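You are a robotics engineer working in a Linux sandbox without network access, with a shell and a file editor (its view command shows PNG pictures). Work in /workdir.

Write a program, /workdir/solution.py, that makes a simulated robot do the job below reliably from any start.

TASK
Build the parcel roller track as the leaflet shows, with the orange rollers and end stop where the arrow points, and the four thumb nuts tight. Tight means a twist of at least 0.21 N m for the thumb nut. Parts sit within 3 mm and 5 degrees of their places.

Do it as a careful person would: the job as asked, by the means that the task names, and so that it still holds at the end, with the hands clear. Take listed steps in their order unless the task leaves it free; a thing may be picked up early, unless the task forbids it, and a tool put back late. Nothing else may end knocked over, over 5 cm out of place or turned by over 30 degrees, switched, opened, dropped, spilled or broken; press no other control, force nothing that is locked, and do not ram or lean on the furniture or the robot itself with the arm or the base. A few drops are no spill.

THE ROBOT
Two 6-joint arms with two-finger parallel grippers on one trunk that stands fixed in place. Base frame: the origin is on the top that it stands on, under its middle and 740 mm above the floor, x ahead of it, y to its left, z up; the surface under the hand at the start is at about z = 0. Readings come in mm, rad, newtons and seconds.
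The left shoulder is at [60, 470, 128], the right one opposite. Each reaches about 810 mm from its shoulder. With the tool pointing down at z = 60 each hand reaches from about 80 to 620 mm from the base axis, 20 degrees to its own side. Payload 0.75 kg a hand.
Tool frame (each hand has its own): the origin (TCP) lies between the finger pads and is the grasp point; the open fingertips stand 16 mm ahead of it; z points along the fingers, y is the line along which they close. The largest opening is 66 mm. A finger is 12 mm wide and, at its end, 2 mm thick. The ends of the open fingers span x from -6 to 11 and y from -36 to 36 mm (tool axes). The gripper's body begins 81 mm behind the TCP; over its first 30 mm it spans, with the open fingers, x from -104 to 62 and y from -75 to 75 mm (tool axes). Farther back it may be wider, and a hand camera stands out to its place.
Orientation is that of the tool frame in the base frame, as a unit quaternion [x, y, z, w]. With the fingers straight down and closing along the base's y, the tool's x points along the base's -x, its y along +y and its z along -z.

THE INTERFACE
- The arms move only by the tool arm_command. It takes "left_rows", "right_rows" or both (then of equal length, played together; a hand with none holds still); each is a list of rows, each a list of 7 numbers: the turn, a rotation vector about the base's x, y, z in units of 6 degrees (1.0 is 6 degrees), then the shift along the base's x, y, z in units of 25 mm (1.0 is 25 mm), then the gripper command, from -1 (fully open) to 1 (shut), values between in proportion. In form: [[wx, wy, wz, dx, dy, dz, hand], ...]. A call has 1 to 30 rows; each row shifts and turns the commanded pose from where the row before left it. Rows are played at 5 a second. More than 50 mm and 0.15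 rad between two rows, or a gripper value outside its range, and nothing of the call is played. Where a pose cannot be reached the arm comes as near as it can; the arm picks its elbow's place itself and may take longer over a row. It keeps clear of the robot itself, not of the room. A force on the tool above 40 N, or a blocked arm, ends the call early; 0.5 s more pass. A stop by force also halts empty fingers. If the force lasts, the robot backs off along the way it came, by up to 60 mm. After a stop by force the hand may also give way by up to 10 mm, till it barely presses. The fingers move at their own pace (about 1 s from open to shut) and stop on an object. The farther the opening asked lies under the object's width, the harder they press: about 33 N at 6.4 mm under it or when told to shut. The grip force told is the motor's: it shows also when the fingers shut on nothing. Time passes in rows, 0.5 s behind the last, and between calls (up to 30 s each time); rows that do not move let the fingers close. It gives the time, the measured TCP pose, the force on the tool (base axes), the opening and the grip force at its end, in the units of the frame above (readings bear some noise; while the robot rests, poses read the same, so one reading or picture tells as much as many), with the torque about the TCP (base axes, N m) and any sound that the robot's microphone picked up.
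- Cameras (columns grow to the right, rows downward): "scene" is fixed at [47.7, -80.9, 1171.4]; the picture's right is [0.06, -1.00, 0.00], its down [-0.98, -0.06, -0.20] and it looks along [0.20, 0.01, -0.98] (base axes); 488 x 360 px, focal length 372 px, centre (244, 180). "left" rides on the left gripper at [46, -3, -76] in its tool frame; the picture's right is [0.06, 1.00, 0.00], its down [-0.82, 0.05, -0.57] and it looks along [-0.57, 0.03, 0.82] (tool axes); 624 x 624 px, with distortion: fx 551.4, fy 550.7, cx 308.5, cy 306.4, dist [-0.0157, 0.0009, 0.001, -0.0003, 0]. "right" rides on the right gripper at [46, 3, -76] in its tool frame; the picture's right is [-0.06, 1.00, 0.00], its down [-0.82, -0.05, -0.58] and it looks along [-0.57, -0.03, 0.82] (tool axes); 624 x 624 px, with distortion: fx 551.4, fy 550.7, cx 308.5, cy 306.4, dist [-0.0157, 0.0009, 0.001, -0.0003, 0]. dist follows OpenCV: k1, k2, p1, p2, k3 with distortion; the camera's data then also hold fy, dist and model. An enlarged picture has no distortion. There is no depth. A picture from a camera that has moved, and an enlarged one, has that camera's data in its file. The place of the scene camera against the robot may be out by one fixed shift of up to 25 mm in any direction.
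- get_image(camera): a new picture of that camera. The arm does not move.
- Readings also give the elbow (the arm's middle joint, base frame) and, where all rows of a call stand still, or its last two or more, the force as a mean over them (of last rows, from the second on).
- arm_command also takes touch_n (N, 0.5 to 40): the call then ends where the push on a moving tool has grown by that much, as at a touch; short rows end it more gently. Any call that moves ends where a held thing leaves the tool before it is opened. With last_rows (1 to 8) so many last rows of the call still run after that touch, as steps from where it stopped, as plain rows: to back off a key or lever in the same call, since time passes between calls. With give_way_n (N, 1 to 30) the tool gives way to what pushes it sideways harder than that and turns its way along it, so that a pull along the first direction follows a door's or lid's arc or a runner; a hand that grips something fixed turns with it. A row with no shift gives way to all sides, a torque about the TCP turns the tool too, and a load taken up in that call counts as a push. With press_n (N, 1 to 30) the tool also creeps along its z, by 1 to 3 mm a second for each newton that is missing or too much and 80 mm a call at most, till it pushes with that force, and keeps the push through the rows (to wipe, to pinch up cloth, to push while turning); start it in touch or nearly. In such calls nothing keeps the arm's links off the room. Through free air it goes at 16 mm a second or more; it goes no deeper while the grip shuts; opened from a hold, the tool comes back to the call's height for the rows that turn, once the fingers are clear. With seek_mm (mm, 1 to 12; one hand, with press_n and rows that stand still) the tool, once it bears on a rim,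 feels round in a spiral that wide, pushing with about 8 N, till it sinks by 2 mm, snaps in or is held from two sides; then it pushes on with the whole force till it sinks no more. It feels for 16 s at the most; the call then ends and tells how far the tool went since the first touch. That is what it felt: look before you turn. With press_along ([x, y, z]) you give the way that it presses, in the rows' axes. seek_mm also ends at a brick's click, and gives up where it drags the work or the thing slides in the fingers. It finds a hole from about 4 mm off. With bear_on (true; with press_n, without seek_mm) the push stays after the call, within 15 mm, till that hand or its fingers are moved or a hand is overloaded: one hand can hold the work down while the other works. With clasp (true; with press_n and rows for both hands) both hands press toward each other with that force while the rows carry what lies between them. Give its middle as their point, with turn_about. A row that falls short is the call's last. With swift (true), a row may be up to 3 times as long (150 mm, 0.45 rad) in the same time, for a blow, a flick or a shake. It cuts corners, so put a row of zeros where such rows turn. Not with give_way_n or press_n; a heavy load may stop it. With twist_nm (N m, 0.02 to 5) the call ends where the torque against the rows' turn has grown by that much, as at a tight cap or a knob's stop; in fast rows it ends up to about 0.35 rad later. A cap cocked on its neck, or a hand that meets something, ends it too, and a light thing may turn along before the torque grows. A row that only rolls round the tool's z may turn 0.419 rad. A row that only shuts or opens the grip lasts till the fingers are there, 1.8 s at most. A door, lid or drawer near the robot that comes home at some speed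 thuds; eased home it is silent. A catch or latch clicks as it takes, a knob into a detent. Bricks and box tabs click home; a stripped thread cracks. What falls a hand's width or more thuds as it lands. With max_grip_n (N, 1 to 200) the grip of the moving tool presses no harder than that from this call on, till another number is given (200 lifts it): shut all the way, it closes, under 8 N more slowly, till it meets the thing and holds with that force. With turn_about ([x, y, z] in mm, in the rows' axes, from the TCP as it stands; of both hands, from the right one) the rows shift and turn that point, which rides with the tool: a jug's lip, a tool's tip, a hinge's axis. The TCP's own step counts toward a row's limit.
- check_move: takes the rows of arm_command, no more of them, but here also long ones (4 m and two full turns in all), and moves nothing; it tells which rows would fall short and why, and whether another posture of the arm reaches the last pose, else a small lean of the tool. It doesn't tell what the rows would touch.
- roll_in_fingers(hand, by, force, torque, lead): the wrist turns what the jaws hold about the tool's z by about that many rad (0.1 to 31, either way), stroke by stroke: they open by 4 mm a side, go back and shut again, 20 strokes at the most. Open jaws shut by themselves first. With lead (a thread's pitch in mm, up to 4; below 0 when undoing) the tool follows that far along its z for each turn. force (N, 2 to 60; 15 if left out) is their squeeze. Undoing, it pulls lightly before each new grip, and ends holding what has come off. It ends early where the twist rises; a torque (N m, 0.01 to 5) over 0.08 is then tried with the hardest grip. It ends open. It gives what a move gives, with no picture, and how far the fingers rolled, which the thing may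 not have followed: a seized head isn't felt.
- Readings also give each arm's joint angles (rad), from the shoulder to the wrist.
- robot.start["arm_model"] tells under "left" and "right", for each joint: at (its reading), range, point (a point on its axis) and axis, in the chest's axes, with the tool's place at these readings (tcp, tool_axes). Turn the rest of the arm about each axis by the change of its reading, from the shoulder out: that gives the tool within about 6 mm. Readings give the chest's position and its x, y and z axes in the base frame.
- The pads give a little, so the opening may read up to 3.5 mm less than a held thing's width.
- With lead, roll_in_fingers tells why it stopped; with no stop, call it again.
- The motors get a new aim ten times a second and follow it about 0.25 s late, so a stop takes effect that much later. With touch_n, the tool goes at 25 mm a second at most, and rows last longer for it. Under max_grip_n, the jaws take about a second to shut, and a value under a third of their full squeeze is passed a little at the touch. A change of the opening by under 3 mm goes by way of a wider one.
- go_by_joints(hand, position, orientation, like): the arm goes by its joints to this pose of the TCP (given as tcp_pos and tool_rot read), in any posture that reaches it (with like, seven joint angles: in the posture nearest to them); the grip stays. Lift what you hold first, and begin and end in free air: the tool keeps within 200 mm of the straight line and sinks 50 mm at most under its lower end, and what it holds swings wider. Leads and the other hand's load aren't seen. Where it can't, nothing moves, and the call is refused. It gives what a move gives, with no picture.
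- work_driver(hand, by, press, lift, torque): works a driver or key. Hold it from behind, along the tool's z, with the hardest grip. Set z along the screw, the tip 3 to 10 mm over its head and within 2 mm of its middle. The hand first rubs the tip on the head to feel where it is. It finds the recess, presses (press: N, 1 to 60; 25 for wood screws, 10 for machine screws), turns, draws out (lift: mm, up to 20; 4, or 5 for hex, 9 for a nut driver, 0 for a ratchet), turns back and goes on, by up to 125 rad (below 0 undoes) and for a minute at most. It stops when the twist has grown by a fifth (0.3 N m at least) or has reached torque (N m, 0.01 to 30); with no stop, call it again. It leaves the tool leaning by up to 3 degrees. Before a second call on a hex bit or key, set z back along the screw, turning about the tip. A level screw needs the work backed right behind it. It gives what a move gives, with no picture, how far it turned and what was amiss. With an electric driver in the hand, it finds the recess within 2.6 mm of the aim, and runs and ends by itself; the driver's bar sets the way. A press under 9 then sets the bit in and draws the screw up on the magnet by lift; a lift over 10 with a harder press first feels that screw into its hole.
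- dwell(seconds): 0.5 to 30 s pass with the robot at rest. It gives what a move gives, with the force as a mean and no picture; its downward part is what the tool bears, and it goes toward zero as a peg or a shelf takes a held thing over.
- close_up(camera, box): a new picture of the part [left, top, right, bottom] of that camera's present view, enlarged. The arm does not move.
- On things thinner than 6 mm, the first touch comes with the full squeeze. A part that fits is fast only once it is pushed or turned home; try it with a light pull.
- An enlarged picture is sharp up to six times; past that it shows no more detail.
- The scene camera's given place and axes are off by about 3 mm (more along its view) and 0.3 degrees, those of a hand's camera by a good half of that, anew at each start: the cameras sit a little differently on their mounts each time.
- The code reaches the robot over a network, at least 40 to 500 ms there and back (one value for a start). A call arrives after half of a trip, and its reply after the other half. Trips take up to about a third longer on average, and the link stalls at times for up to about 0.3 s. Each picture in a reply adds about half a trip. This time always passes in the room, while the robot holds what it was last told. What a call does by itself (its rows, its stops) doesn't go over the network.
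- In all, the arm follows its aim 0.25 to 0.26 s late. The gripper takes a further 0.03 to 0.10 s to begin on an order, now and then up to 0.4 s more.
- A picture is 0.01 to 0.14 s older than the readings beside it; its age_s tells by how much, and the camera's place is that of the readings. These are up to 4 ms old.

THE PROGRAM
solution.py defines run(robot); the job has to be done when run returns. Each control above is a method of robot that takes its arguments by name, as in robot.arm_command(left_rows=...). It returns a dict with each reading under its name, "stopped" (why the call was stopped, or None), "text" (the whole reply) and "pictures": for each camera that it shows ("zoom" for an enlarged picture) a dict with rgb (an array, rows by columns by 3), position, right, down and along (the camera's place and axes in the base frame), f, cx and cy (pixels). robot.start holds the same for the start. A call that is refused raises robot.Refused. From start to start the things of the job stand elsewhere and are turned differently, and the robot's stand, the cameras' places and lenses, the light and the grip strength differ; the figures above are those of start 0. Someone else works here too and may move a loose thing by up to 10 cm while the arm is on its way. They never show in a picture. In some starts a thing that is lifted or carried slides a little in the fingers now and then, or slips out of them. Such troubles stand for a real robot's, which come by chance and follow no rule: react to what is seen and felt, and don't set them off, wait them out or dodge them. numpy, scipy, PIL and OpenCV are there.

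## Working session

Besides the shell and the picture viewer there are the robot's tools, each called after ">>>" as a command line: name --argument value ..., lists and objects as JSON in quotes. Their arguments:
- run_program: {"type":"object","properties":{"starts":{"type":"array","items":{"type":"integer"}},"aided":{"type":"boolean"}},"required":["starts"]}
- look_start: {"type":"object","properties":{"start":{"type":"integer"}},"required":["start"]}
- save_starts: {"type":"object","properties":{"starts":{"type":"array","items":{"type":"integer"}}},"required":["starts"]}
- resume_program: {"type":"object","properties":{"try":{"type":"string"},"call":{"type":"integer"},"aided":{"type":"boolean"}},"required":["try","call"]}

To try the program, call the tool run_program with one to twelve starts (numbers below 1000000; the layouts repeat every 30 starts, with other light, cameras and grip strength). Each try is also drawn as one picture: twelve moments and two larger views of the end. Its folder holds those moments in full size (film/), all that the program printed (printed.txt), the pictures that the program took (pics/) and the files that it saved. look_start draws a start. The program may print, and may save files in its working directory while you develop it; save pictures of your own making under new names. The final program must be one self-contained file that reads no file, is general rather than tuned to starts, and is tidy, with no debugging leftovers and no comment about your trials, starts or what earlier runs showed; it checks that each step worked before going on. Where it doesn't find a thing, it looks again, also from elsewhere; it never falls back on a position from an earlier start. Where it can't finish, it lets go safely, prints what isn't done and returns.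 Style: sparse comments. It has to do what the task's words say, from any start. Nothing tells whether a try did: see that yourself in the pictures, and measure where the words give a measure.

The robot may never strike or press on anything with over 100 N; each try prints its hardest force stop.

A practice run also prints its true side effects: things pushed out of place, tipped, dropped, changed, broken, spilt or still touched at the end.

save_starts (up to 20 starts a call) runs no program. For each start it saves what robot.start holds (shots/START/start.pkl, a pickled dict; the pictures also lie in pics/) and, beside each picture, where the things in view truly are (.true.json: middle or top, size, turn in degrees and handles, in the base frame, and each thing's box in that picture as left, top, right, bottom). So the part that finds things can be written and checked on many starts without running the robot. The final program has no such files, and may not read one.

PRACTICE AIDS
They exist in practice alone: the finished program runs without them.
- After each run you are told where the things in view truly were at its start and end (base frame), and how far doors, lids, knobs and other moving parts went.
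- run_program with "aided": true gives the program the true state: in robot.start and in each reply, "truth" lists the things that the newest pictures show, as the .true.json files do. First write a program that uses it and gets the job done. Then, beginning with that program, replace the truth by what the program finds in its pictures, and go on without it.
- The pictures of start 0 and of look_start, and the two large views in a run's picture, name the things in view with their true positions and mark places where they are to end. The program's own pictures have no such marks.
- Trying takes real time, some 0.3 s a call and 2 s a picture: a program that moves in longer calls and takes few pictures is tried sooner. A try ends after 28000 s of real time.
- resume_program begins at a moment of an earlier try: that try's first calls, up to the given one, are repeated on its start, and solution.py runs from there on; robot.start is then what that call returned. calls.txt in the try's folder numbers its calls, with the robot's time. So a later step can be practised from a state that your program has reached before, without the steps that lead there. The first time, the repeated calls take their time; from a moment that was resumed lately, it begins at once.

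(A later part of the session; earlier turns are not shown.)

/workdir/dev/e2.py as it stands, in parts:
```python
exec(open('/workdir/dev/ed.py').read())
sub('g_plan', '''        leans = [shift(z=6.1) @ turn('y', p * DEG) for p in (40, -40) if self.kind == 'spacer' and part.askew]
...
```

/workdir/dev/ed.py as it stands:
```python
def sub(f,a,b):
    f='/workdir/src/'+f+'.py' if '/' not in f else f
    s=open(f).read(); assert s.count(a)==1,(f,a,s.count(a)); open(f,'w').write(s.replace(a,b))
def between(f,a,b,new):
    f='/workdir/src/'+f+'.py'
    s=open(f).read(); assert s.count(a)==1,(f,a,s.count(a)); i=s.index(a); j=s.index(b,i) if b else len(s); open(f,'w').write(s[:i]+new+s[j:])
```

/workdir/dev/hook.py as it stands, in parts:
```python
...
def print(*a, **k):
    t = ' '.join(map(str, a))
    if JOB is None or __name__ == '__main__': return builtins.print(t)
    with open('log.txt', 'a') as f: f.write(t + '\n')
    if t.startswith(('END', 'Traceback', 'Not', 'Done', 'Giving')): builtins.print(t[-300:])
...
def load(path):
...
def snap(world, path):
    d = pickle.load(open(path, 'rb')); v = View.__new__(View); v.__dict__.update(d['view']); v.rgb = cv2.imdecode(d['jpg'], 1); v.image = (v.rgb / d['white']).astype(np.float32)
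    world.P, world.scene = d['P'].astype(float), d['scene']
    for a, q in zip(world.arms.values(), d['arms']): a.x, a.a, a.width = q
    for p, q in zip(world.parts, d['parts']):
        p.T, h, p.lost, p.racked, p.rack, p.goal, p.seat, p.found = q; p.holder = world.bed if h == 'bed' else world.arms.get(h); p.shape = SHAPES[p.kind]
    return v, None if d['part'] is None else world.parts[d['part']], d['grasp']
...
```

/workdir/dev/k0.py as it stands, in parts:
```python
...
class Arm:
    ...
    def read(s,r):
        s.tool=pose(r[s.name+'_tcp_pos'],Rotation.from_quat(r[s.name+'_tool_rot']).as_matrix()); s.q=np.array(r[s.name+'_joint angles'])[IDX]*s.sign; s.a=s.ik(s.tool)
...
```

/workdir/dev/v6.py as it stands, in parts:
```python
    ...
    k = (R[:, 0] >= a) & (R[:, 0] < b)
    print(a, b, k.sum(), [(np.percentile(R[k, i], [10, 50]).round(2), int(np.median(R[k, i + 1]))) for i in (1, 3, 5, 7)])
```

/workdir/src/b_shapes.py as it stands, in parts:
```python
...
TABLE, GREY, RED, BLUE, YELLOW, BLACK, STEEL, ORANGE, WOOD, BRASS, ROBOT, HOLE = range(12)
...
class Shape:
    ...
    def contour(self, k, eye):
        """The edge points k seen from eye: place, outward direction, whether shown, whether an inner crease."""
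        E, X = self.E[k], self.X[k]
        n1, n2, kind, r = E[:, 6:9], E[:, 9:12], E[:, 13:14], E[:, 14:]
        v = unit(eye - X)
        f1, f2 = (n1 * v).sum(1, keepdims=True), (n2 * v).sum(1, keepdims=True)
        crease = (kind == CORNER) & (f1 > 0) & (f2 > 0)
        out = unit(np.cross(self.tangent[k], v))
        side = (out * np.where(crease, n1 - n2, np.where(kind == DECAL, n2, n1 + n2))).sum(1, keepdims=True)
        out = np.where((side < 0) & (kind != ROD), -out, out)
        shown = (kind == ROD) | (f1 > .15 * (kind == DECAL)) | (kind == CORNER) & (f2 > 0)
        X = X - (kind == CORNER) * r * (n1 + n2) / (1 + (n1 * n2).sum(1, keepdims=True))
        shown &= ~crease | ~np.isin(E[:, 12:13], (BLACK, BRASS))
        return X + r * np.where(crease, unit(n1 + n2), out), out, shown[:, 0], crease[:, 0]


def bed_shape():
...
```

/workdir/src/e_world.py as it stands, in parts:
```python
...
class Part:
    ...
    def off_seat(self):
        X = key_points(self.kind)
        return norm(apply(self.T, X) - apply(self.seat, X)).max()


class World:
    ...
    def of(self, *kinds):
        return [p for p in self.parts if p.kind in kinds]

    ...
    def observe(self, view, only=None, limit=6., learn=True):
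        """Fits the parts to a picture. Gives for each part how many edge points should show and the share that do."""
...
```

```bash
cd /workdir && sed -n 341,670p src/i_job.py
```

```text
        if touched:
            self.world.blur(self.world.bed, doubt(.7, 0, 0, .003))
        X = np.vstack([key_points(part.kind) + d for d in 45 * np.r_[np.eye(3), -np.eye(3)]])
        self.follow(self.look_together(arm, apply(self.world.where(part), X)), part)

    def enter(self, arm, part):
        """Brings the held part onto the studs or into the notches."""
        entry = entry_height(part.kind)

        def settle(z, tolerance, tries=8, aside=np.eye(4)):
            self.settle(arm, aside @ self.target(entry + z), apply(part.T, key_points(part.kind)), tolerance, tries)

        self.site = self.target(self.move.end[2, 3])
        above = arm.solve(self.target(entry + HOVER))
        self.clear_for(arm, np.array([above, arm.solve(self.site)]), part.shape.size)
        self.travel(arm, above)
        self.glide(arm, self.target(entry + HOVER - 6))
        self.post_watcher(arm, part)
        for aside in [shift(*d) for d in (1.6 * DITHER[:5] if part.kind == 'nut' else .8 * DITHER)]:
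            self.world.jostle()
            settle(9, 1.5)
            for _ in range(4):
                self.watch()
                if self.miss(arm, self.target(self.heights().mean()), apply(part.T, key_points(part.kind))) < 2.5:
                    break
                settle(8, 1.)
            if (self.move.grasp.T @ part.T)[2, 2] < np.cos((7 if part.kind == 'nut' else 14) * DEG):
                raise Trouble('the %s is askew in the fingers' % NAMES[part.kind])
            settle(5.5, 1.2, 3, aside)
            settle(2.5, .7, 7, aside)
            if part.kind == 'nut':
                if self.start_thread(arm):
                    return
            else:
                self.glide(arm, aside @ self.target(entry - 7), 3, touching=True)
                self.watch(touched=True)
                if self.heights().max() < entry - 3.5 and np.ptp(self.heights()) < 4.5:
                    return
            self.rise(arm, entry + 12 - self.heights().min())
        raise Trouble('the %s does not go in' % NAMES[part.kind])

    def pass_step(self, arm, part):
        """Lowers the held part over the step of the studs; where it catches, it is stirred round."""
        for radius in 0, 1.3, 2, 1.6, 2.6:
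            self.glide(arm, self.target(STUD_STEP + 2.5), 3, touching=True)
            if radius:
                self.stir(arm, self.target(STUD_STEP - 5), radius)
            else:
                self.glide(arm, self.target(STUD_STEP - 5), 2, touching=True)
            self.watch(touched=True)
            if self.heights().max() < STUD_STEP - 1.3:
                return
        raise Trouble('the %s does not go down' % NAMES[part.kind])

    def lower(self, arm, part):
        bottom = self.move.end[2, 3]
        for _ in range(3):
            z = self.heights().mean()
            for z in [*np.linspace(z, bottom + 3, max(0, int((z - bottom + 5) / 9)) + 1)[1:], bottom + .3, bottom - .3, bottom - 1.5]:
                if self.heights().mean() < bottom + 1.2:
                    return
                self.glide(arm, self.target(z), 5, touching=True)
                if self.heights().mean() > z + 6:
                    break
            if self.heights().mean() < bottom + 1.2:
                return
            self.rise(arm, 2)
            self.watch(touched=True)
        raise Trouble('the %s does not go down' % NAMES[part.kind])

    def release(self, arm, holder, T):
        part = arm.held
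        self.grip(arm, self.move.grasp.width + PLACE_GAP)
        self.world.put(part, T, holder, doubt(1, .5, .5 / part.shape.size, 1 / part.shape.size))
        arm.held = None

    def place(self, move):
        world, arm, part = self.world, move.arm, move.part
        if arm.held:
            self.enter(arm, part)
            if part.kind not in ROLLERS + ('nut',):
                self.pass_step(arm, part)
            if part.kind != 'nut':
                self.lower(arm, part)
            self.leave(move)
        if part.kind == 'nut':
            self.fasten(move)
        self.rise(arm, max(entry_height(part.kind) + HOVER - 5 - part.seat[2, 3], 30))
        self.grip(arm, 66)
        self.confirm(arm, part)
        part.goal, self.move, self.site = move.goal, None, None

    def leave(self, move):
        """Lets go of a part in its place; a nut is still at the top of its thread."""
        world, part = self.world, move.part
        part.seat = self.seat(move)
        z = np.clip(world.where(part)[2, 3], STUD_TOP - 3.5, STUD_TOP - 2) if part.kind == 'nut' else part.seat[2, 3]
        self.release(move.arm, world.bed, shift(z=z - part.seat[2, 3]) @ world.where(world.bed) @ part.seat)

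    def confirm(self, arm, part):
        """Looks whether a part that was just let go sits in its place."""
        world = self.world
        world.jostle()
        for distances in None, (230, 280), (330, 380):
            if distances:
                self.aim_at(world.where(part)[:3, 3], distances, arm)
            if part.kind == 'nut':
                world.blur(part, doubt(0, 1.5, 0, 0))
            if self.review(self.look(arm), part):
                break
        else:
            part.lost = part.kind != 'nut'
            raise Trouble('the %s is not to be seen in its place' % NAMES[part.kind])
        if part.off_seat() > 2.8:
            raise Trouble('the %s does not sit in its place' % NAMES[part.kind])

    def set_down(self, move):
        """Lays the held part on the table."""
        world, arm, part = self.world, move.arm, move.part
        T = self.site = move.end @ move.grasp.T
        above = arm.solve(arm.within_reach(shift(z=LIFT) @ T))
        self.clear_for(arm, above[None], part.shape.size)
        self.travel(arm, above)
        self.glide(arm, shift(z=33) @ T)
        world.track([self.look(arm)], part)
        slid = apply(T @ part.T, part.shape.middle) - apply(move.end, part.shape.middle)
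        T = shift(-slid[0], -slid[1], max(-slid[2], -1)) @ T
        for z in 12, 4:
            self.glide(arm, shift(z=z) @ T, 6, touching=True)
        for z in 0, -1, -2:
            if arm.tool()[2, 3] > T[2, 3] + .7:
                self.glide(arm, shift(z=z) @ T, 4, touching=True)
        self.release(arm, None, move.end)
        world.lay(part, move.end)
        self.move = self.site = None
        self.rise(arm, 0, LIFT - 8)
        self.grip(arm, 66)
        if part.askew and part.kind in BEAMS or not self.review(self.look(arm), part):
            world.lose(part)

    # ------------------------------------------------------------ the nuts

    def start_thread(self, arm):
        """Sets the held nut on the stud and turns it; tells whether it then holds against a light pull."""
        self.send(arm, np.zeros((8, 6)), press_n=3)
        nut = pose(R=arm.drive.command[:3, :3]) @ arm.held.T
        self.send(arm, [np.r_[-nut[:3, 2] * .13 / (6 * DEG), 0, 0, 0]] * 16, press_n=3, turn_about=nut[:3, 3].tolist())
        z = self.world.where(arm.held)[2, 3]
        self.send(arm, np.zeros((7, 6)), press_n=4, press_along=nut[:3, 2].tolist())
        return self.world.where(arm.held)[2, 3] < min(z + 2.5, STUD_TOP + .5)

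    def fasten(self, move):
        """Runs a started nut down, stroke by stroke, and tightens it."""
        world, arm, nut = self.world, move.arm, move.part
        wide = move.grasp.width + 10

        def posture(height, roll=None):
            a = arm.solve(world.where(world.bed) @ shift(z=height) @ nut.seat @ move.grasp.T)
            return a if roll is None else np.r_[a[:5], roll]

        rolls = np.arange(*arm.limits[:, 5], .1)
        fingers, rest = Space(world, arm, nut).clearance(np.array([posture(0, r) for r in rolls]), wide)
        blocked, middle = rolls[(fingers < .5) | (rest < 6)], posture(0)[5] + 1.2
        first = max(blocked[blocked < middle - 1], default=rolls[0]) + .15
        last = min(blocked[blocked > middle + 1], default=rolls[-1]) - .15
        seated, axis = False, np.array([[0, 0, 12.]])
        if norm((arm.tool() - world.where(nut))[:2, 3]) > 8:
            self.clear_for(arm, posture(35)[None])
            self.travel(arm, posture(35))
        for _ in range(30):
            height = max(0, (nut.T - nut.seat)[2, 3])
            self.grip(arm, wide)
            self.glide(arm, arm.tool(posture(height + 18, arm.a[5])))
            self.roll(arm, first - arm.a[5])
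            self.settle(arm, arm.tool(posture(height + 13, first)), axis, 1.8, 4)
            self.settle(arm, arm.tool(posture(height, first)), axis, .8, 5)
            if seated and self.tighten(arm, last - first):
                nut.T = shift(z=-min(height, 1)) @ nut.T
                self.grip(arm, wide)
                return
            if not seated:
                self.grip(arm, move.grasp.width - 3)
                stopped = self.roll(arm, last - first, twist_nm=.1)
            if arm.width < move.grasp.width - 5:
                nut.lost = True
                raise Trouble('the nut is not on its stud')
            drop = PITCH * (arm.a[5] - first) / (2 * PI)
            nut.T = shift(z=-min(drop, height)) @ nut.T
            seated = not seated and stopped or height - drop < -.3
        raise Trouble('a nut does not get tight')

    def tighten(self, arm, room):
        """Turns the nut slowly with the hardest grip; tells whether the twist got high enough."""
        self.grip(arm, 0)
        if not self.roll(arm, min(room - .4, 1.5), .025, twist_nm=.2):
            return False
        twists = []
        while len(twists) < 12 and max(twists, default=0) < FIRM:
            self.roll(arm, .02)
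            twists.append(arm.twist)
        return max(twists) > TIGHT + .08

    # ------------------------------------------------------------ the order of work

    def free_hands(self):
        """After a mishap: notes what the hands still hold, and lifts them clear."""
        move = self.move
        for arm in self.arms:
            part = arm.held
            if part and arm.width < move.grasp.width - 6:
                self.site = None
                if part.kind == 'nut' and move.goal is not None and norm((arm.tool() - self.target(STUD_TOP))[:3, 3]) < 5:
                    self.leave(move)
                else:
                    self.abandon(arm)
            if not arm.held and arm.squeeze > -.9:
                self.grip(arm, min(arm.width + 10, 66) if arm.width > 5 else 20)
                self.rise(arm, 0, 35, 7, touching=True)
            self.withdraw(arm)
            if not arm.held:
                self.grip(arm, 66)

    def recover(self):
        """Chooses how to go on: with the same move, with a fresh grasp, or by looking for the part."""
        self.free_hands()
        if self.site is not None:
            self.world.shunned.append(self.site)
        move, self.site = self.move, None
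        if move and move.arm.held:
            self.failures += not self.bed_astray
            if self.failures > (move.goal is not None and move.part.kind != 'nut'):
                self.move = Planner(self.world, move.part.kind, move).instead(move, self.open_goals(move.part.kind)) or move
                move.part.upset()
        elif move and not (move.part.kind == 'nut' and move.part.holder is self.world.bed and not move.part.lost):
            self.move = None

    def step(self, kind):
        if self.bed_astray:
            self.relocate()
        if self.move is None:
            self.search(kind)
            goals = self.open_goals(kind)
            if not goals:
                return
            try:
                move = Planner(self.world, kind).next_move(goals)
            except Trouble:
                for part in self.world.of(kind):
                    if part.goal is None:
                        self.verify(part)
                raise
            self.pick(move)
        while self.move.after:
            self.hand_over(self.move)
        if self.move.goal is None:
            self.set_down(self.move)
        else:
            self.place(self.move)

    def open_goals(self, kind):
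        return [g for g in GOALS[kind] if not any(p.goal is g for p in self.world.of(kind))]

    def build(self):
        for kind in GOALS:
            steps, upset = 0, False
            while self.open_goals(kind):
                steps += 1
                if steps > 10 + 4 * COUNT[kind]:
                    raise Trouble('the %ss do not get into place' % NAMES[kind])
                try:
                    if upset:
                        self.recover()
                    upset = False
                    self.step(kind)
                except Trouble as trouble:
                    upset = True
                    print('Trying again:', trouble)

    def put_back(self):
        self.free_hands()
        if self.move and self.move.arm.held:
            self.move = Planner(self.world, self.move.part.kind, self.move).instead(self.move, []) or self.move
            if self.move.goal is None and not self.move.after:
                self.set_down(self.move)

    def let_go(self):
        """Lowers what a hand still holds until it rests on something."""
        for arm in self.arms:
            if arm.held:
                self.send(arm, [[0, 0, 0, 0, 0, -.1]] * max(1, int(self.world.lowest(arm.held) / 2.5)), touch_n=10)
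                self.abandon(arm)
                self.withdraw(arm)

    def inspect(self):
        """Looks at the track from one side after another, until each of its parts has been seen in its place."""
        world, views = self.world, []
        unseen = world.built()[1:]
        while unseen and len(views) < 5:
            views.append(self.look_at(world.where(world.bed)[:3, 3], (300, 360, 420), views))
            world.jostle()
            result = world.observe(views[-1])
            unseen = [p for p in unseen if result.get(p, (0, 0))[1] < .2 or p.off_seat() > 3]
        for part in unseen:
            part.goal = None

    def finish(self):
        """Puts down what is still held, looks the work over and clears the hands away; gives the parts not in place."""
        for action in self.put_back, self.let_go, self.inspect, self.park:
            try:
                action()
            except Trouble as trouble:
                print('While clearing away:', trouble)
        return [NAMES[p.kind] for p in self.world.parts[1:] if p.goal is None]


def run(robot):
    job = Job(robot)
    try:
        job.survey()
        job.build()
    except Trouble as trouble:
        print('Giving up:', trouble)
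    left = job.finish()
    print('Not done: ' + ', '.join(left) if left else 'Done: the track is built and its nuts are tight.')
```

```bash
cd /workdir && cat src/g_plan.py && cat dev/hook.py && cat dev/st.py
```

```text
# ---------------------------------------------------------------- planning

class Trouble(Exception):
    pass


PICK_GAP, PLACE_GAP, LIFT, HOVER = 12., 6., 65., 22.
# The way of a hand that takes a part: how far back along the fingers, and how far up.
TAKING = np.array([[0, 0], [20, 0], [40, 0], [LIFT, 0], [0, 35]])
DEAR, HOPELESS = 14., 300.

# The tool's pose in a part's frame, the width between the fingers, and how far back they are clear of the part.
Grasp = namedtuple('Grasp', 'index T width depth cost')
# An arm takes a part, turned by spin, and brings it to the pose end: in a goal, on the table, or for the move after.
Move = namedtuple('Move', 'cost arm grasp end goal after spin part', defaults=[None] * 5)


def entry_height(kind):
    """How high a part is when it first meets the studs or the rails."""
    return 49. if kind in ROLLERS else STUD_TOP


def grasps(kind):
    found, pad = [], DOWN @ shift(0 if kind == 'nut' else -2, 0, -12)
    for across, low, high, tips, offsets in SECTIONS[kind]:
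        for face in range(1 if kind in ROLLERS else 4):
            side = shift(z=(low + high) / 2) @ turn('y' if kind in ROUND else 'x', face * PI / 2)
            width, height = high - low if face % 2 and kind in BEAMS else across, across if face % 2 else high - low
            for x in offsets:
                for p in DEG * np.array([0, 10, -10, 20, -20, 30, -30, 40, -40]):
                    if abs(x) > 40 and x * p < 0 or kind == 'rail' and face % 2 and x in NOTCHES:
                        continue
                    z = 0 if face % 2 and kind in ROUND else tips + 4 + 6 * abs(np.sin(p)) - height / 2
                    found.append(Grasp(len(found), side @ shift(x, 0, z) @ turn('y', p) @ pad, width, (height - tips + 8) / np.cos(p),
                                       (p / DEG / 15) ** 2 + abs(x) / 6))
    return found


def symmetries(kind):
    """Turns that leave a part the same, with their costs."""
    yaws = np.arange(0, 360, {'spacer': 15, 'nut': 30}.get(kind, 180)) * DEG
    rolls = (0, 10, -10, 17, -17, 25, -25) if kind in ROLLERS else (0,)
    return np.array([turn('z', y) @ turn('x', r * DEG) for y in yaws for r in rolls]), np.tile(np.square(rolls) / 150, len(yaws))


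class Space:
    """What an arm has to keep clear of."""

    def __init__(self, world, arm, ignore=None, alone=False, rolls=(0,)):
        self.arm, self.other, self.shunned = arm, None, world.shunned
        bodies = [(p.shape, world.where(p)) for p in world.parts if p.found and p is not ignore and p.holder is not arm]
        bodies += world.fixtures() + [(FOOT, pose(a.shoulder * [1, 1, 0])) for a in world.arms.values()]
        bodies += [(LEAFLET, T) for T in world.leaflets]
        boxes = [(T[:3, :3] @ M.T, apply(T, box.mean(0)), abs(M @ (box[1] - box[0])) / 2, r)
                 for shape, T in bodies for box, (M, r) in zip(shape.boxes, shape.rounding)]
        self.R, self.centre, half, self.radius = map(np.float32, zip(*boxes))
        self.extent, self.core = (abs(self.R) @ half[..., None])[..., 0], half - self.radius[:, None] * np.float32([1, 1, 0])
        if not alone:
            other = world.other(arm)
            centres, radii = other.balls(other.a + np.outer(rolls, np.eye(6)[5]))
            tips = apply(other.tool(), [[0, y, z] for y in (-30, 30) for z in (-5, -50)])
            self.other = np.vstack([*centres, tips]), np.r_[np.tile(radii, len(rolls)), 25, 25, 38, 38]

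    def distance(self, X, horizon):
        """From each point to the nearest thing, up to the horizon."""
        P = np.ascontiguousarray(X.reshape(-1, 3).T, np.float32)
        least = np.full(P.shape[1], horizon, np.float32)
        near = (self.centre - self.extent - horizon < P.max(1)) & (self.centre + self.extent + horizon > P.min(1))
        for i in np.flatnonzero(near.all(1)):
            x, y, z = np.maximum(abs(self.R[i].T @ (P - self.centre[i, :, None])) - self.core[i, :, None], 0) ** 2
            least = np.minimum(least, np.sqrt(np.maximum(np.sqrt(x + y) - self.radius[i], 0) ** 2 + z))
        for centre, r in zip(*self.other) if self.other else ():
            least = np.minimum(least, np.sqrt(((P - np.float32(centre)[:, None]) ** 2).sum(0)) - float(r + 10))
        return least.reshape(X.shape[:-1]).astype(float)

    def clearance(self, A, width, held=None, horizon=30):
        """For a stack of postures: the room round the fingers and what they hold, and round the rest of the arm."""
        T = self.arm.tool(A)
        X = apply(T, FINGER_POINTS + np.multiply.outer(width, SPREAD))
        hand = np.minimum(self.distance(X, horizon), 3 * X[..., 2]).min(-1)
        if held:
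            X = apply(T @ held.T, held.shape.skin)
            hand = np.minimum(hand, np.minimum(self.distance(X, horizon), X[..., 2]).min(-1))
        centres, radii = self.arm.balls(A)
        return hand, (np.minimum(self.distance(centres, horizon + radii.max()), centres[..., 2] - 30) - radii).min(-1)

    def strain(self, poses, way):
        """The postures along the way to each tool pose, and a cost for joints near their limits and for earlier trouble there."""
        A = self.arm.solve(np.stack([shift(z=up) @ poses @ shift(z=-back) for back, up in way], 1))
        room = self.arm.room(A).min(1)
        cost = np.where(room > 0, .6 / (abs(room) + .08), np.inf)
        for T in self.shunned:
            cost += 5 * (norm(poses[:, :3, 3] - T[:3, 3]) < 30) * ((poses * T)[:, :3, :3].sum((1, 2)) > 2.8)
        return A, cost

    def site_costs(self, poses, widths, way, sweep=False):
        """The cost of each tool pose as a place to work at; with sweep, the hand has to turn a third round there."""
        cost = np.full(poses.shape[:-2], np.inf)
        k = poses[..., 2, 2] < (-.99 if sweep else -.6)
        A, cost[k] = self.strain(poses[k], way)
        A, k = A[cost[k] < np.inf], cost < np.inf
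        if sweep:
            A = np.concatenate([A] + [A[:, :1] + [0, 0, 0, 0, 0, r] for r in .4 * np.arange(1, 7)], 1)
            cost[k] += np.where(self.arm.room(A[:, -1]) > 0, 0, np.inf)
        if len(A):
            fingers, rest = (c.min(1) for c in self.clearance(A, np.broadcast_to(widths, k.shape)[k][:, None]))
            tight = 4 / (abs(fingers) + .3) + 15 / np.maximum(rest, 1) + .1 * (A[:, 0, 5] + 3.5 * sweep) ** 2
            cost[k] += np.where((fingers > .7) & (rest > 8), tight, np.inf)
        return cost

    def meeting_costs(self, poses):
        """The cost of each tool pose as a place to meet the other hand; the wrist has to stay on its own side."""
        cost = np.full(poses.shape[:-2], np.inf)
        k = (poses[..., 2, 2] < .05) & (self.arm.wrist(poses)[..., 1] * self.arm.side > 90)
        cost[k] = self.strain(poses[k], TAKING[[0, 3]])[1] + 6 * (1 + poses[k][:, 2, 2]) ** 2
        return cost

    def route(self, goal):
        """Postures that lead the arm to the goal through free air."""
        arm = self.arm

        def room(A):
            return np.minimum(*self.clearance(A, arm.width, arm.held))

        def free(a, b):
            """Near its two ends, the way may be as narrow as they are."""
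            A = np.linspace(a, b, int(abs(b - a) @ [25, 25, 18, 8, 10, 8]) + 2)
            X = arm.tool(A)[:, :3, 3]
            margin = np.minimum(narrow + (.15 - np.minimum(narrow, 0) / 120) * norm((X[:, None] - ends) * [1, 1, 0]), 19).min(1)
            return (room(A) >= margin).all() and X[:, 2].min() > min(100, X[0, 2], X[-1, 2]) - 5

        def raised(a, z):
            T = arm.tool(a)
            b = arm.solve(shift(z=max(0, z - T[2, 3])) @ T)
            return np.clip(a + wrap(b - a), arm.limits[0] - .05, arm.limits[1] + .05)

        ends = arm.tool(np.array([arm.a, goal]))[:, :3, 3]
        narrow = np.clip(room(np.array([arm.a, goal])) - 3, [-np.inf, -1], 19)
        if narrow.min() > 17 and free(arm.a, goal):
            return [goal]
        rng = np.random.default_rng(0)
        for detours in 0, 40:
            for z in 135, 170, 220, 280:
                a, b = raised(arm.a, z), raised(goal, z)
                if not (free(arm.a, a) and free(b, goal)):
                    continue
                if free(a, b):
                    return [a, b, goal]
                for k in range(detours):
                    via = a + (b - a) * rng.uniform(0, 1, 6) + rng.normal(0, .15 + k / 60, 6) * [1, .5, .5, 0, 0, 1]
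                    via[3:5] = (a + b)[3] / 2, ((a + b)[[1, 2, 4]].sum() / 2) - via[1] - via[2]
                    if arm.room(via) > 0 and free(a, via) and free(via, b):
                        return [a, via, b, goal]
        raise Trouble('no free way for the %s arm' % arm.name)

    def viewpoints(self, target, distances, margin):
        """Free postures in which the arm's camera looks at the target."""
        leans = [turn('y', p * DEG) @ turn('x', r * DEG) for p, r in ((0, 0), (-18, 0), (18, 0), (-10, 14), (-10, -14), (-32, 0))]
        poses = np.array([flat(*target, az * DEG) @ lean @ DOWN @ shift(.57 * d - 46, 0, 76 - .82 * d)
                          for d in distances for az in range(0, 360, 20) for lean in leans])
        A = self.arm.solve(poses)
        A = A[(self.arm.room(A) > .1) & (poses[:, 2, 3] > 100 + margin) & (abs(poses[:, 1, 3]) < 620) & (poses[:, 0, 3] > 60)]
        return A[np.minimum(*self.clearance(A, 66, horizon=margin + 1)) >= margin] if len(A) else A


def cheapest(*ways):
    return [min(moves, key=lambda m: m.cost) for moves in zip(*ways)]


class Planner:
    """Plans for one kind of part. Ways are lists with the best move for each arm and grasp."""

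    def __init__(self, world, kind, present=None):
        self.world, self.kind, self.arms, self.grasps = world, kind, list(world.arms.values()), grasps(kind)
        if present:
            self.grasps.append(present.grasp._replace(index=len(self.grasps), T=inv(present.part.T), cost=DEAR))
        self.holds = [(arm, g) for arm in self.arms for g in self.grasps]
        self.spins, self.spin_costs = symmetries(kind)
        self.poses = self.spins @ np.array([[g.T] for g in self.grasps])

    def site(self, T, part, gap=PICK_GAP, way=TAKING, sweep=False, lean=np.eye(4)):
        """For each arm and grasp, the least cost of working on a part at T, and the turn of the part that gives it."""
        widths, poses = [[g.width + gap] for g in self.grasps], T @ self.spins @ lean @ self.poses[:, :1]
        cost = np.vstack([Space(self.world, arm, part, alone=True).site_costs(poses, widths, way, sweep)
                          for arm in self.arms]) + self.spin_costs
        return cost.min(1), self.spins[cost.argmin(1)] @ lean

    def taking(self, site, ways):
        cost = site[0] + [m.cost for m in ways]
        k = cost.argmin()
        return ways[k]._replace(cost=cost[k], spin=site[1][k])

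    def direct(self, goal, part=None):
        way = np.outer([0, .3, .6, 1], [0, entry_height(self.kind) + HOVER - goal[2, 3]])
        site = self.site(self.world.where(self.world.bed) @ goal, part, PLACE_GAP, way, self.kind == 'nut')
        return [Move(c + g.cost, arm, g, goal @ s, goal) for (arm, g), c, s in zip(self.holds, *site)]

    def free_spots(self, part):
        """Some poses on the table with room round them, first those that both arms reach."""
        yaws = [0] if self.kind in ROUND else DEG * np.arange(0, 180, 15)
        spots = np.array([flat(x, y, 10 * (self.kind in ROLLERS), yaw)
                          for x in range(110, 520, 15) for y in range(-300, 340, 15) for yaw in yaws])
        X = apply(spots, part.shape.skin[::len(part.shape.skin) // 40 + 1])
        room = Space(self.world, self.arms[0], part, alone=True).distance(X, 40)
        room = np.min([room, X[..., 0] - 20, norm(X[..., :2]) / 2.5 - 28], (0, 2))
        reach = np.max([norm(spots[:, :2, 3] - arm.shoulder[:2]) for arm in self.arms], 0)
        rank = np.where(room > 12, np.maximum(reach, 545) - 2.5 * room, np.inf)
        for _ in range(16):
            k = rank.argmin()
            if rank[k] < np.inf:
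                yield spots[k], room[k]
            rank[norm(X - X[k]).max(1) < 45 + .3 * part.shape.size] = np.inf

    def by_table(self, part, ways):
        """Ways that lay the part down, for it to be taken anew. A spacer may be set on its rim, from where it tips upright."""
        best = [Move(np.inf, arm, g) for arm, g in self.holds]
        leans = [shift(z=10.7) @ turn('y', p * DEG) @ shift(z=-6) for p in (40, -40, 140, -140) if self.kind == 'spacer' and part.askew]
        for spot, room in self.free_spots(part):
            sites = [self.site(spot, part)] + [self.site(spot, part, lean=lean) for lean in leans]
            onward = min(self.taking(sites[0], ways).cost, HOPELESS) + 3 + 60 / room
            for site in sites:
                best = cheapest(best, [Move(c + .3 * g.cost + onward + 20 * (site is not sites[0]), arm, g, spot @ s)
                                       for (arm, g), c, s in zip(self.holds, *site)])
        return best

    def crowding(self, grasp):
        """What each grasp and spin costs by coming near a hand with this grasp. On a round part, the fingers interlock."""
        balls, radii = HAND_BALLS[:, :3], HAND_BALLS[:, 3]
        gaps = norm(apply(self.poses, balls)[..., None, :] - apply(grasp.T, balls)) - radii - radii[:, None]
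        if self.kind in ROUND:
            X = apply(inv(grasp.T) @ self.poses, np.vstack([FINGER_POINTS + (grasp.width + gap) * SPREAD for gap in (0, PICK_GAP)]))
            X[..., 1] = abs(X[..., 1]) - grasp.width / 2
            normals, offsets, _ = FINGERS[1].solids[0]
            gaps[..., len(PALM_BALLS):, len(PALM_BALLS):] = 5 * (X @ normals.T - offsets).max(-1).min(-1)[..., None, None]
        gaps = gaps.min((-2, -1)).ravel()
        return np.where(gaps > 10, 80 / np.maximum(gaps, 1), np.inf)

    def by_hand(self, part, ways):
        """Ways that pass the part to the other hand, which so gets at another of its sides."""
        n, m = self.poses.shape[:2]
        crowding = [self.crowding(g) for g in self.grasps]
        turns, level = PI / 4 * np.arange(8), turn('y', PI / 2 * (self.kind in ROUND))
        meetings = np.array([flat(x, 0, 170, yaw) @ turn('x', roll) @ level for x in (250, 320) for yaw in turns for roll in turns])
        costs = [Space(self.world, arm, part, alone=True).meeting_costs(meetings[:, None, None] @ self.poses) for arm in self.arms]
        best = []
        for giver, giving, taking, onward in zip(self.arms, costs, costs[::-1], (ways[n:], ways[:n])):
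            taking = (taking + [[move.cost] for move in onward]).reshape(len(meetings), -1)
            for g in self.grasps:
                cost = giving[:, g.index, :1] + taking + crowding[g.index]
                k, i, s = np.unravel_index(cost.argmin(), (len(meetings), n, m))
                best.append(Move(cost.min() + .3 * g.cost + 20, giver, g, meetings[k], None, onward[i]._replace(spin=self.spins[s])))
        return best

    def detours(self, part, direct):
        by_table = ways = self.by_table(part, direct)
        for _ in range(2 if self.kind in BEAMS else self.kind == 'nut' and part.askew):
            ways = cheapest(by_table, self.by_hand(part, cheapest(direct, ways)))
        return ways

    def next_move(self, goals):
        """Shares the loose parts out among the goals, and gives the hardest of those moves. Those lying askew go first."""
        parts = [p for p in self.world.of(self.kind) if p.goal is None and not p.lost]
        parts = [p for p in parts if p.askew] or parts
        sites = [self.site(self.world.where(p), p) for p in parts]
        ways = [self.direct(goal, parts[0] if parts[0].askew else None) for goal in goals]
        cost = np.minimum([[self.taking(site, w).cost for w in ways] for site in sites], 100)
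        for i, j in sorted(zip(*linear_sum_assignment(cost)), key=lambda ij: (cost[ij] > DEAR, -cost[ij])):
            move = self.taking(sites[i], cheapest(ways[j], self.detours(parts[i], ways[j])) if cost[i, j] > DEAR else ways[j])
            if move.cost < HOPELESS:
                return move._replace(part=parts[i])
        raise Trouble('no arm can bring a %s to its place' % NAMES[self.kind])

    def instead(self, move, goals):
        """For a part held as at present, a move that leads to a fresh grasp. With no goals, it only lays the part down."""
        ways = cheapest([Move(np.inf, arm, g) for arm, g in self.holds], *[self.direct(goal) for goal in goals])
        ways = self.detours(move.part, ways) if goals else self.by_table(move.part, ways)
        other = ways[(self.arms.index(move.arm) + 1) * len(self.grasps) - 1]
        return other._replace(part=move.part) if other.cost < np.inf else None


# ---- development wrapper
import pickle, sys, time, traceback
np.set_printoptions(precision=2, suppress=True, linewidth=220)
import builtins, resource
def print(*a, **k):
    t = ' '.join(map(str, a))
    if JOB is None or __name__ == '__main__': return builtins.print(t)
    with open('log.txt', 'a') as f: f.write(t + '\n')
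    if t.startswith(('END', 'Traceback', 'Not', 'Done', 'Giving')): builtins.print(t[-300:])
class Proxy:
    def __init__(s, robot, n=0): s.r, s.n, s.start, s.t = robot, n, robot.start, 0; s.Refused = robot.Refused
    def __getattr__(s, name):
        f = getattr(s.r, name)
        def g(**kw):
            r = f(**kw); s.n += 1; s.t = r.get('time', s.t); s.last = r
            if r.get('stopped') or name not in ('arm_command', 'get_image', 'close_up'): print('   [%d] %s stopped=%s | %s' % (s.n, name, str(r.get('stopped')).split(';')[0], r['text'][:400].replace('\n', ' ; ') if name != 'arm_command' else ''))
            elif name == 'arm_command' and any(w in r['text'] for w in ('short', 'near', 'reach')): print('   [%d] text %s' % (s.n, r['text'][:300].replace('\n', ' ; ')))
            return r
        return g
def _draw(v):
    im = np.ascontiguousarray(v.rgb[:, :, ::-1]).copy()
    if hasattr(v, 'fit'):
        S, U, r, fit = v.fit
        for u, a, b in zip(U, r, fit): cv2.circle(im, tuple(np.round(u * 16).astype(int)), 12, (0, 0, 255) if b == 0 else (0, 255, 0) if abs(a) < 1.2 else (255, 0, 255), -1, cv2.LINE_AA, 4)
    return im
JOB = None; LOG = []
def _wrap(cls, name, after=None, before=None):
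    f = getattr(cls, name)
    def g(s, *a, **k):
        if before: before(s, *a, **k)
        r = f(s, *a, **k)
        if after: after(s, r, *a, **k)
        return r
    setattr(cls, name, g)
def _follow(s, r, views, part):
    for v in views: _obs(s.world, s.world.observe(v, learn=False), v)
def _obs(s, r, view, only=None, limit=6., learn=True):
    if only is None and learn and JOB is not None:
        n = getattr(view, 'n', 0); cv2.imwrite('v%04d_%s.jpg' % (n, view.camera[0]), _draw(view))
        mv = getattr(JOB, 'last_move', None); part = mv.part if mv else None
        txt = ''
        if part in r:
            txt = '%s %d:%.2f' % (part.kind, *r[part])
            if isinstance(part.holder, Arm):
                D = inv(adjoint(s.where(part))) @ (s.frame(part)[1] - s.frame(s.bed)[1]); C = D @ s.P @ D.T
                txt += ' slid%s sd%s' % (log6(mv.grasp.T @ part.T) * [1, 1, 1, 57.3, 57.3, 57.3], np.sqrt(np.diag(C)) * [1, 1, 1, 57.3, 57.3, 57.3])
            elif part.holder is s.bed and mv.goal is not None: txt += ' off%s' % (log6(inv(mv.end) @ part.T) * [1, 1, 1, 57.3, 57.3, 57.3])
        print('   v%d %s sh%.2f bed(%.1f %.1f %.2f) %s low:%s' % (n, view.camera[0], mean_share(r), *s.bed.T[:2, 3], yaw_of(s.bed.T) / DEG, txt, ' '.join('%s%.2f' % (p.kind[:3], q) for p, (m, q) in r.items() if q < .5 and m > 20)))
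def _shot(s, v, *a): v.n = s.robot.n
def _glide(s, r, arm, T, speed=0, **k):
    e = log6(inv(T) @ arm.tool()); R = T[:3, :3]
    if VERBOSE: print('      g%d z%.1f e%s r%s f%s' % (s.robot.n, T[2, 3], R @ e[:3], R @ e[3:] * 57.3, arm.force.round(0)))
def _play(s, r, arm, path, touching=False): LOG.append((s.robot.n, s.robot.t, arm.name, path[-1], arm.a, arm.angles(arm.drive.command), np.r_[arm.drive.offset, arm.drive.scale], arm.force))
def _read(s, r, reply): s.force = np.array(reply[s.name + '_force'])
_wrap(Arm, 'read', _read)
def _keep(s, tag):
    robot = s.robot; s.robot = None
    try: pickle.dump((s, robot.n), open('state_%04d_%s.pkl' % (robot.n, tag), 'wb'))
    except Exception as e: print('no state', e)
    s.robot = robot
def _step(s, kind): _keep(s, kind); print('== %s call %d t %.0f lost %s' % (kind, s.robot.n, s.robot.t, [p.kind for p in s.world.parts if p.lost]))
def _tell(m):
    t = '%s x%d face%.0f tilt%.0f' % (m.arm.name, m.grasp.T[0, 3], np.arctan2(m.grasp.T[1, 2], -m.grasp.T[2, 2]) / DEG, np.arccos(-(m.end @ m.grasp.T)[2, 2]) / DEG)
    return t + (' goal %s' % m.end[:3, 3].round() if m.goal is not None else ' handover(%d) > ' % m.end[0, 3] + _tell(m.after) if m.after else ' relay(%d,%d)' % tuple(m.end[:2, 3]))
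def _pick(s, m): s.last_move = m; print('  pick %s at %s cost %.1f: %s' % (m.part.kind, s.world.where(m.part)[:3, 3].round(), m.cost, _tell(m)))
_wrap(Planner, 'instead', after=lambda s, r, *a: print('  instead', r and _tell(r)))
_wrap(Silhouettes, 'slide', after=lambda s, r, m, a, step=2., th=0: step == 2 and print('   slide %.0f %.2f' % r))
_wrap(Silhouettes, 'line', after=lambda s, r, near: print('   line', None if r is None else (r[:3, 3].round(), r[:3, 0].round(2))))
_wrap(Job, 'take', after=lambda s, r, m: print('   width %.2f' % m.arm.width))
_wrap(World, 'observe', _obs); _wrap(Job, 'follow', _follow); _wrap(Rig, 'stir', lambda s, r, arm, T, radius: (print('   stir', radius), _glide(s, r, arm, T))); _wrap(Rig, 'shoot', _shot); _wrap(Rig, 'overview', _shot); _wrap(Rig, 'glide', _glide); _wrap(Rig, 'rise', lambda s, r, arm, *a, **k: print('      rise%d z%.1f f%s' % (s.robot.n, arm.tool()[2, 3], arm.force.round(0)))); _wrap(Rig, 'play', _play)
_wrap(Job, 'step', before=_step); _wrap(Job, 'take', before=_pick); _wrap(Job, 'start_thread', after=lambda s, r, arm: print('   thread', r, 'z %.1f' % s.world.where(arm.held)[2, 3], arm.force))
_wrap(Job, 'tighten', after=lambda s, r, arm, room: print('   tighten', r, 'twist %.2f room %.1f h %.1f' % (arm.twist, room, s.move.part.T[2, 3])))
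import types
_m = sys.modules.get(__name__)
if __name__ != '__main__':
    _m = types.ModuleType('sol'); sys.modules['sol'] = _m
    for _k, _v in list(globals().items()):
        if isinstance(_v, type) and _v.__module__ == __name__: _v.__module__ = 'sol'; setattr(_m, _k, _v)
def load(path):
    class U(pickle.Unpickler):
        def find_class(s, mod, name): return type('Old', (), {}) if name == 'Move' and '/030_' in path else globals()[name] if name in ('Job', 'World', 'Arm', 'Part', 'Shape', 'View', 'Move', 'Drive', 'Grasp') else super().find_class(mod, name)
    job, n = U(open(path, 'rb')).load()
    if '/030_' in path: job.move = job.last_move = None
    job.world.__dict__.setdefault('shunned', []); job.__dict__.setdefault('site', None); job.__dict__.setdefault('failures', 0)
    for p in job.world.parts:
        p.shape = SHAPES[p.kind]
        p.__dict__.setdefault('askew', False)
        if p.goal is not None: p.goal = min(GOALS[p.kind], key=lambda g: abs(g - p.goal).sum())
    if job.move and job.move.goal is not None: job.move = job.move._replace(goal=min(GOALS[job.move.part.kind], key=lambda g: abs(g - job.move.goal).sum()))
    return job, n
_run, _Job = run, Job.__init__
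def _init(s, robot):
    global JOB
    _Job(s, robot); JOB = s
Job.__init__ = _init
def run(robot):
    global JOB
    t0 = time.process_time()
    try:
        if RESUME:
            JOB, n = load(RESUME); JOB.robot = Proxy(robot, n)
            EXPERIMENT(JOB)
        else:
            _run(Proxy(robot))
    except BaseException:
        print('Traceback', traceback.format_exc()[-1200:])
    print('END call', JOB.robot.n, 't', JOB.robot.t, 'cpu %.0f' % (time.process_time() - t0), 'MB', resource.getrusage(0).ru_maxrss // 1000); _keep(JOB, 'end'); pickle.dump(LOG, open('moves.pkl', 'wb'))
def _snap(s, view, only=None, limit=6., learn=True):
    if (only is None or len(only) > 1) and learn and JOB is not None and __name__ != '__main__' and not getattr(view, 'snapped', 0):
        view.snapped = 1; os.makedirs('snap', exist_ok=True); mv = getattr(JOB, 'last_move', None)
        d = {k: v for k, v in view.__dict__.items() if k not in ('rgb', 'image', 'fit')}
        ref = lambda h: None if h is None else h.name if isinstance(h, Arm) else 'bed'
        pickle.dump(dict(view=d, jpg=cv2.imencode('.jpg', view.rgb, [1, 97, cv2.IMWRITE_JPEG_SAMPLING_FACTOR, cv2.IMWRITE_JPEG_SAMPLING_FACTOR_444])[1], white=s.whites[view.camera], P=s.P.astype(np.float32), scene=s.scene,
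            arms=[(a.x, a.a, a.width) for a in s.arms.values()], parts=[(p.T, ref(p.holder), p.lost, p.racked, p.rack, p.goal, p.seat, p.found) for p in s.parts],
            part=s.parts.index(mv.part) if mv else None, grasp=mv.grasp.T if mv else None), open('snap/%04d.pkl' % getattr(view, 'n', 0), 'wb'))
_wrap(World, 'observe', before=_snap)
_wrap(World, 'acquire', after=lambda s, r, views, part, *a: JOB is not None and print('   acquire', part.kind, r, s.where(part)[:3, 3].round()))
def snap(world, path):
    d = pickle.load(open(path, 'rb')); v = View.__new__(View); v.__dict__.update(d['view']); v.rgb = cv2.imdecode(d['jpg'], 1); v.image = (v.rgb / d['white']).astype(np.float32)
    world.P, world.scene = d['P'].astype(float), d['scene']
    for a, q in zip(world.arms.values(), d['arms']): a.x, a.a, a.width = q
    for p, q in zip(world.parts, d['parts']):
        p.T, h, p.lost, p.racked, p.rack, p.goal, p.seat, p.found = q; p.holder = world.bed if h == 'bed' else world.arms.get(h); p.shape = SHAPES[p.kind]
    return v, None if d['part'] is None else world.parts[d['part']], d['grasp']
def _pressed(s, r, arm, rows, **k):
    if list(k) == ['press_n'] and arm.held:
        W = s.world; d = W.where(arm.held)[:3, 3] - (W.where(W.bed) @ s.move.goal)[:3, 3]; T = arm.tool(); w = unit((T - s.eye(W.other(arm)))[:2, 3])
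        print('   pressed z %.1f tool %.2f %.2f watcher %.2f %.2f' % (W.where(arm.held)[2, 3], *(d * [1, 1, 0] @ T[:3, :2]), d[:2] @ w, d[1] * w[0] - d[0] * w[1]))
_wrap(Rig, 'send', _pressed)
import glob,sys
exec(''.join(open(f).read() for f in sorted(glob.glob('/workdir/src/*.py'))))
VERBOSE=True
exec(open('/workdir/dev/hook.py').read())
sys.path.insert(0,'/workdir/dev'); from mont import mont
```

```bash
cd /workdir && sed -i 's/^    print(a, b, k.sum()/    if k.sum(): print(a, b, k.sum()/' dev/v6.py && time python3 dev/v6.py; tail -30 runs/040_start128/log.txt; ls runs/040_start128 | tail -30
```

```text
5 10 2 [(array([0.46, 0.58]), 45), (array([0.6, 0.7]), 31), (array([0.6, 0.7]), 31), (array([0.6, 0.7]), 31)]
10 15 2 [(array([0.46, 0.57]), 43), (array([0.78, 0.8 ]), 30), (array([0.78, 0.8 ]), 30), (array([0.78, 0.8 ]), 30)]
15 20 18 [(array([0.4 , 0.62]), 66), (array([0.59, 0.86]), 48), (array([0.61, 0.89]), 46), (array([0.61, 0.89]), 46)]
20 25 17 [(array([0.69, 0.76]), 82), (array([0.68, 0.76]), 76), (array([0.66, 0.84]), 58), (array([0.7 , 0.86]), 57)]
25 30 10 [(array([0.62, 0.77]), 44), (array([0.62, 0.77]), 44), (array([0.62, 0.77]), 44), (array([0.53, 0.78]), 29)]
30 40 10 [(array([0.81, 0.89]), 46), (array([0.81, 0.89]), 46), (array([0.81, 0.89]), 46), (array([0.76, 0.89]), 46)]
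      g1168 z93.0 e[-0.24  0.36  0.17] r[ 0.09 -0.09 -0.25] f[ 1. -0.  2.]
      g1172 z109.9 e[ 0.45 -0.23 -0.16] r[ 0.1   0.06 -0.42] f[ 0.  0. -3.]
      g1174 z104.9 e[-0.22  0.94 -0.1 ] r[ 0.21  0.03 -0.29] f[1. 0. 2.]
      g1175 z91.9 e[0.39 0.09 0.15] r[ 0.18  0.   -0.25] f[1. 0. 1.]
      g1179 z108.8 e[-0.06 -0.42  0.28] r[-0.03  0.21 -0.17] f[-0. -0. -2.]
      g1181 z103.8 e[-0.52 -0.29 -0.35] r[ 0.1  -0.1  -0.29] f[-0. -1.  0.]
      g1182 z90.8 e[-0.64  0.82 -1.01] r[ 0.13 -0.1  -0.23] f[-0.  0.  0.]
      g1183 z90.8 e[ 0.03 -0.2   0.24] r[ 0.13 -0.07 -0.11] f[-3.  2. -1.]
      g1187 z107.7 e[-0.11 -0.21  0.37] r[-0.13  0.19 -0.19] f[-0. -1. -3.]
      g1189 z102.7 e[0.83 0.61 0.04] r[ 0.04 -0.26 -0.2 ] f[ 1. -0.  2.]
      g1190 z89.7 e[ 0.24  0.07 -0.16] r[-0.05 -0.33 -0.  ] f[ 1. -1.  2.]
      g1194 z106.5 e[-0.37 -0.04 -0.04] r[ 0.02  0.24 -0.34] f[ 1. -1. -4.]
      g1196 z101.5 e[-0.3  -0.1  -0.05] r[-0.07 -0.13 -0.15] f[ 1. -0.  1.]
      g1197 z88.5 e[-0.24 -0.13  0.19] r[ 0.15  0.07 -0.14] f[0. 0. 2.]
   [1199] arm_command stopped=stopped in row 8 (left hand): the torque grew by the amount asked | 
      g1201 z106.0 e[-0.81 -0.53 -0.97] r[0.03 0.33 0.59] f[ 1. -0. -2.]
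      g1203 z101.0 e[-0.39  0.23 -0.85] r[-0.25 -0.17  0.58] f[ 0. -1.  2.]
      g1204 z88.0 e[ 0.18 -0.19 -0.72] r[0.01 0.08 0.16] f[ 0. -1.  2.]
   [1206] arm_command stopped=stopped in row 22 (left hand): the torque grew by the amount asked | 
   tighten True twist 0.36 room 5.6 h 68.8
      rise1219 z114.3 f[ 0. -0. -3.]
   v1221 l sh0.65 bed(255.8 59.9 -89.90) nut 78:0.74 off[ 0.16 -0.18 -0.15  0.02  0.01  0.  ] low:ste0.43
      rise1222 z129.9 f[-0.  0. -2.]
   v1228 l sh0.69 bed(256.1 60.0 -89.76) nut 15:0.91 off[ 0.14 -0.17 -0.15  0.02  0.02  0.  ] low:ste0.28 ste0.23 ste0.45 ste0.19 ste0.39
   v1231 l sh0.56 bed(255.6 60.1 -89.75) nut 41:0.78 off[ 0.05 -0.25  0.09  0.06 -0.04 -0.  ] low:bed0.09 rai0.01 ste0.30 ste0.47 ste0.36 ste0.44
   v1234 l sh0.77 bed(255.1 60.0 -89.71)  low:rai0.43
   v1237 l sh0.80 bed(255.4 60.2 -89.69) nut 45:0.42 off[ 0.09 -0.3   0.    0.09  0.01  0.  ] low:rai0.48 nut0.42
   v1240 l sh0.69 bed(255.2 60.1 -89.70)  low:rai0.31 rai0.26 ora0.42 ora0.36 ste0.37
Not done: spacer
END call 1243 t 2176.8 cpu 301 MB 258
v0875_l.jpg
v0883_l.jpg
v0890_r.jpg
v0891_l.jpg
v0970_l.jpg
v0973_r.jpg
v0976_r.jpg
v0982_r.jpg
v0995_r.jpg
v0998_r.jpg
v1001_r.jpg
v1006_r.jpg
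v1013_l.jpg
v1014_r.jpg
v1095_r.jpg
v1100_l.jpg
v1103_l.jpg
v1109_l.jpg
v1121_l.jpg
v1124_l.jpg
v1127_l.jpg
v1135_l.jpg
v1142_r.jpg
v1143_l.jpg
v1221_l.jpg
v1228_l.jpg
v1231_l.jpg
v1234_l.jpg
v1237_l.jpg
v1240_l.jpg
real	0m8.814s
user	0m8.530s
sys	0m0.187s
```

```bash
cd /workdir && python3 - <<'E'
exec(open('/workdir/dev/ed.py').read())
sub('b_shapes', """        shown &= ~crease | ~np.isin(E[:, 12:13], (BLACK, BRASS))
""", """        shown &= ~crease | ~np.isin(E[:, 12:13], (BLACK, BRASS))
        # Seen at a grazing angle, polished brass mirrors the table.
        shown &= (E[:, 12:13] != BRASS) | (f2 > -.93)
""")
E
python3 dev/show.py runs/040_start128 3 1228 1231 1234 1237 1240 || cat dev/show.py
cat > dev/v7.py <<'E'
exec(open('/workdir/dev/st.py').read())
run='runs/040_start128'
J, n = load(sorted(glob.glob(run + '/state_*_end.pkl'))[-1]); W = J.world
for k in 1228,1231,1234,1237,1240:
    v,_,_=snap(W,run+'/snap/%04d.pkl'%k)
    r=W.observe(v)
    print(k,[(p.kind,*np.round(r.get(p,(0,0)),2).tolist(), round(p.off_seat(),1)) for p in W.of('spacer','stop','nut')])
E
python3 dev/v7.py
```

```text
import sys,glob,cv2
sys.path.insert(0,'/workdir/dev'); from mont import mont
d=sys.argv[1]; ims=[]
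for n in sys.argv[3:]:
    f=glob.glob('/workdir/runs/%s/v%04d_*.jpg'%(d,int(n)))[0]; im=cv2.imread(f); cv2.putText(im,f[-10:-4],(5,20),0,.6,(0,255,255),2); ims.append(im)
cv2.imwrite('/workdir/view/a.png',mont(ims,int(sys.argv[2]),624))
1228 [('stop', 21.0, 0.9, np.float64(0.2)), ('nut', 0, 0, np.float64(0.2)), ('nut', 0, 0, np.float64(0.2)), ('nut', 15.0, 0.91, np.float64(0.3)), ('nut', 0, 0, np.float64(0.2)), ('spacer', 0, 0, np.float64(0.0)), ('spacer', 19.0, 1.0, np.float64(0.2))]
1231 [('stop', 74.0, 0.84, np.float64(0.4)), ('nut', 28.0, 0.65, np.float64(0.5)), ('nut', 47.0, 0.63, np.float64(0.2)), ('nut', 41.0, 0.77, np.float64(0.3)), ('nut', 48.0, 0.51, np.float64(0.2)), ('spacer', 0, 0, np.float64(0.0)), ('spacer', 10.0, 1.0, np.float64(0.1))]
1234 [('stop', 0, 0, np.float64(0.0)), ('nut', 0, 0, np.float64(0.6)), ('nut', 0, 0, np.float64(0.2)), ('nut', 0, 0, np.float64(0.3)), ('nut', 0, 0, np.float64(0.2)), ('spacer', 0, 0, np.float64(0.0)), ('spacer', 0, 0, np.float64(0.0))]
1237 [('stop', 55.0, 0.81, np.float64(0.1)), ('nut', 0, 0, np.float64(0.6)), ('nut', 35.0, 0.65, np.float64(0.2)), ('nut', 45.0, 0.42, np.float64(0.3)), ('nut', 42.0, 0.79, np.float64(0.2)), ('spacer', 0, 0, np.float64(0.0)), ('spacer', 6.0, 1.0, np.float64(0.0))]
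1240 [('stop', 6.0, 0.49, np.float64(0.1)), ('nut', 0, 0, np.float64(0.6)), ('nut', 0, 0, np.float64(0.2)), ('nut', 0, 0, np.float64(0.3)), ('nut', 9.0, 0.87, np.float64(0.2)), ('spacer', 0, 0, np.float64(0.0)), ('spacer', 0, 0, np.float64(0.0))]Traceback (most recent call last):
  File "/workdir/dev/show.py", line 5, in <module>
    f=glob.glob('/workdir/runs/%s/v%04d_*.jpg'%(d,int(n)))[0]; im=cv2.imread(f); cv2.putText(im,f[-10:-4],(5,20),0,.6,(0,255,255),2); ims.append(im)
      ~~~~~~~~~~~~~~~~~~~~~~~~~~~~~~~~~~~~~~~~~~~~~~~~~~~~^^^
IndexError: list index out of range
```

```bash
cd /workdir && python3 dev/show.py 040_start128 3 1228 1231 1234 1237 1240
```

```text
(no output)
```

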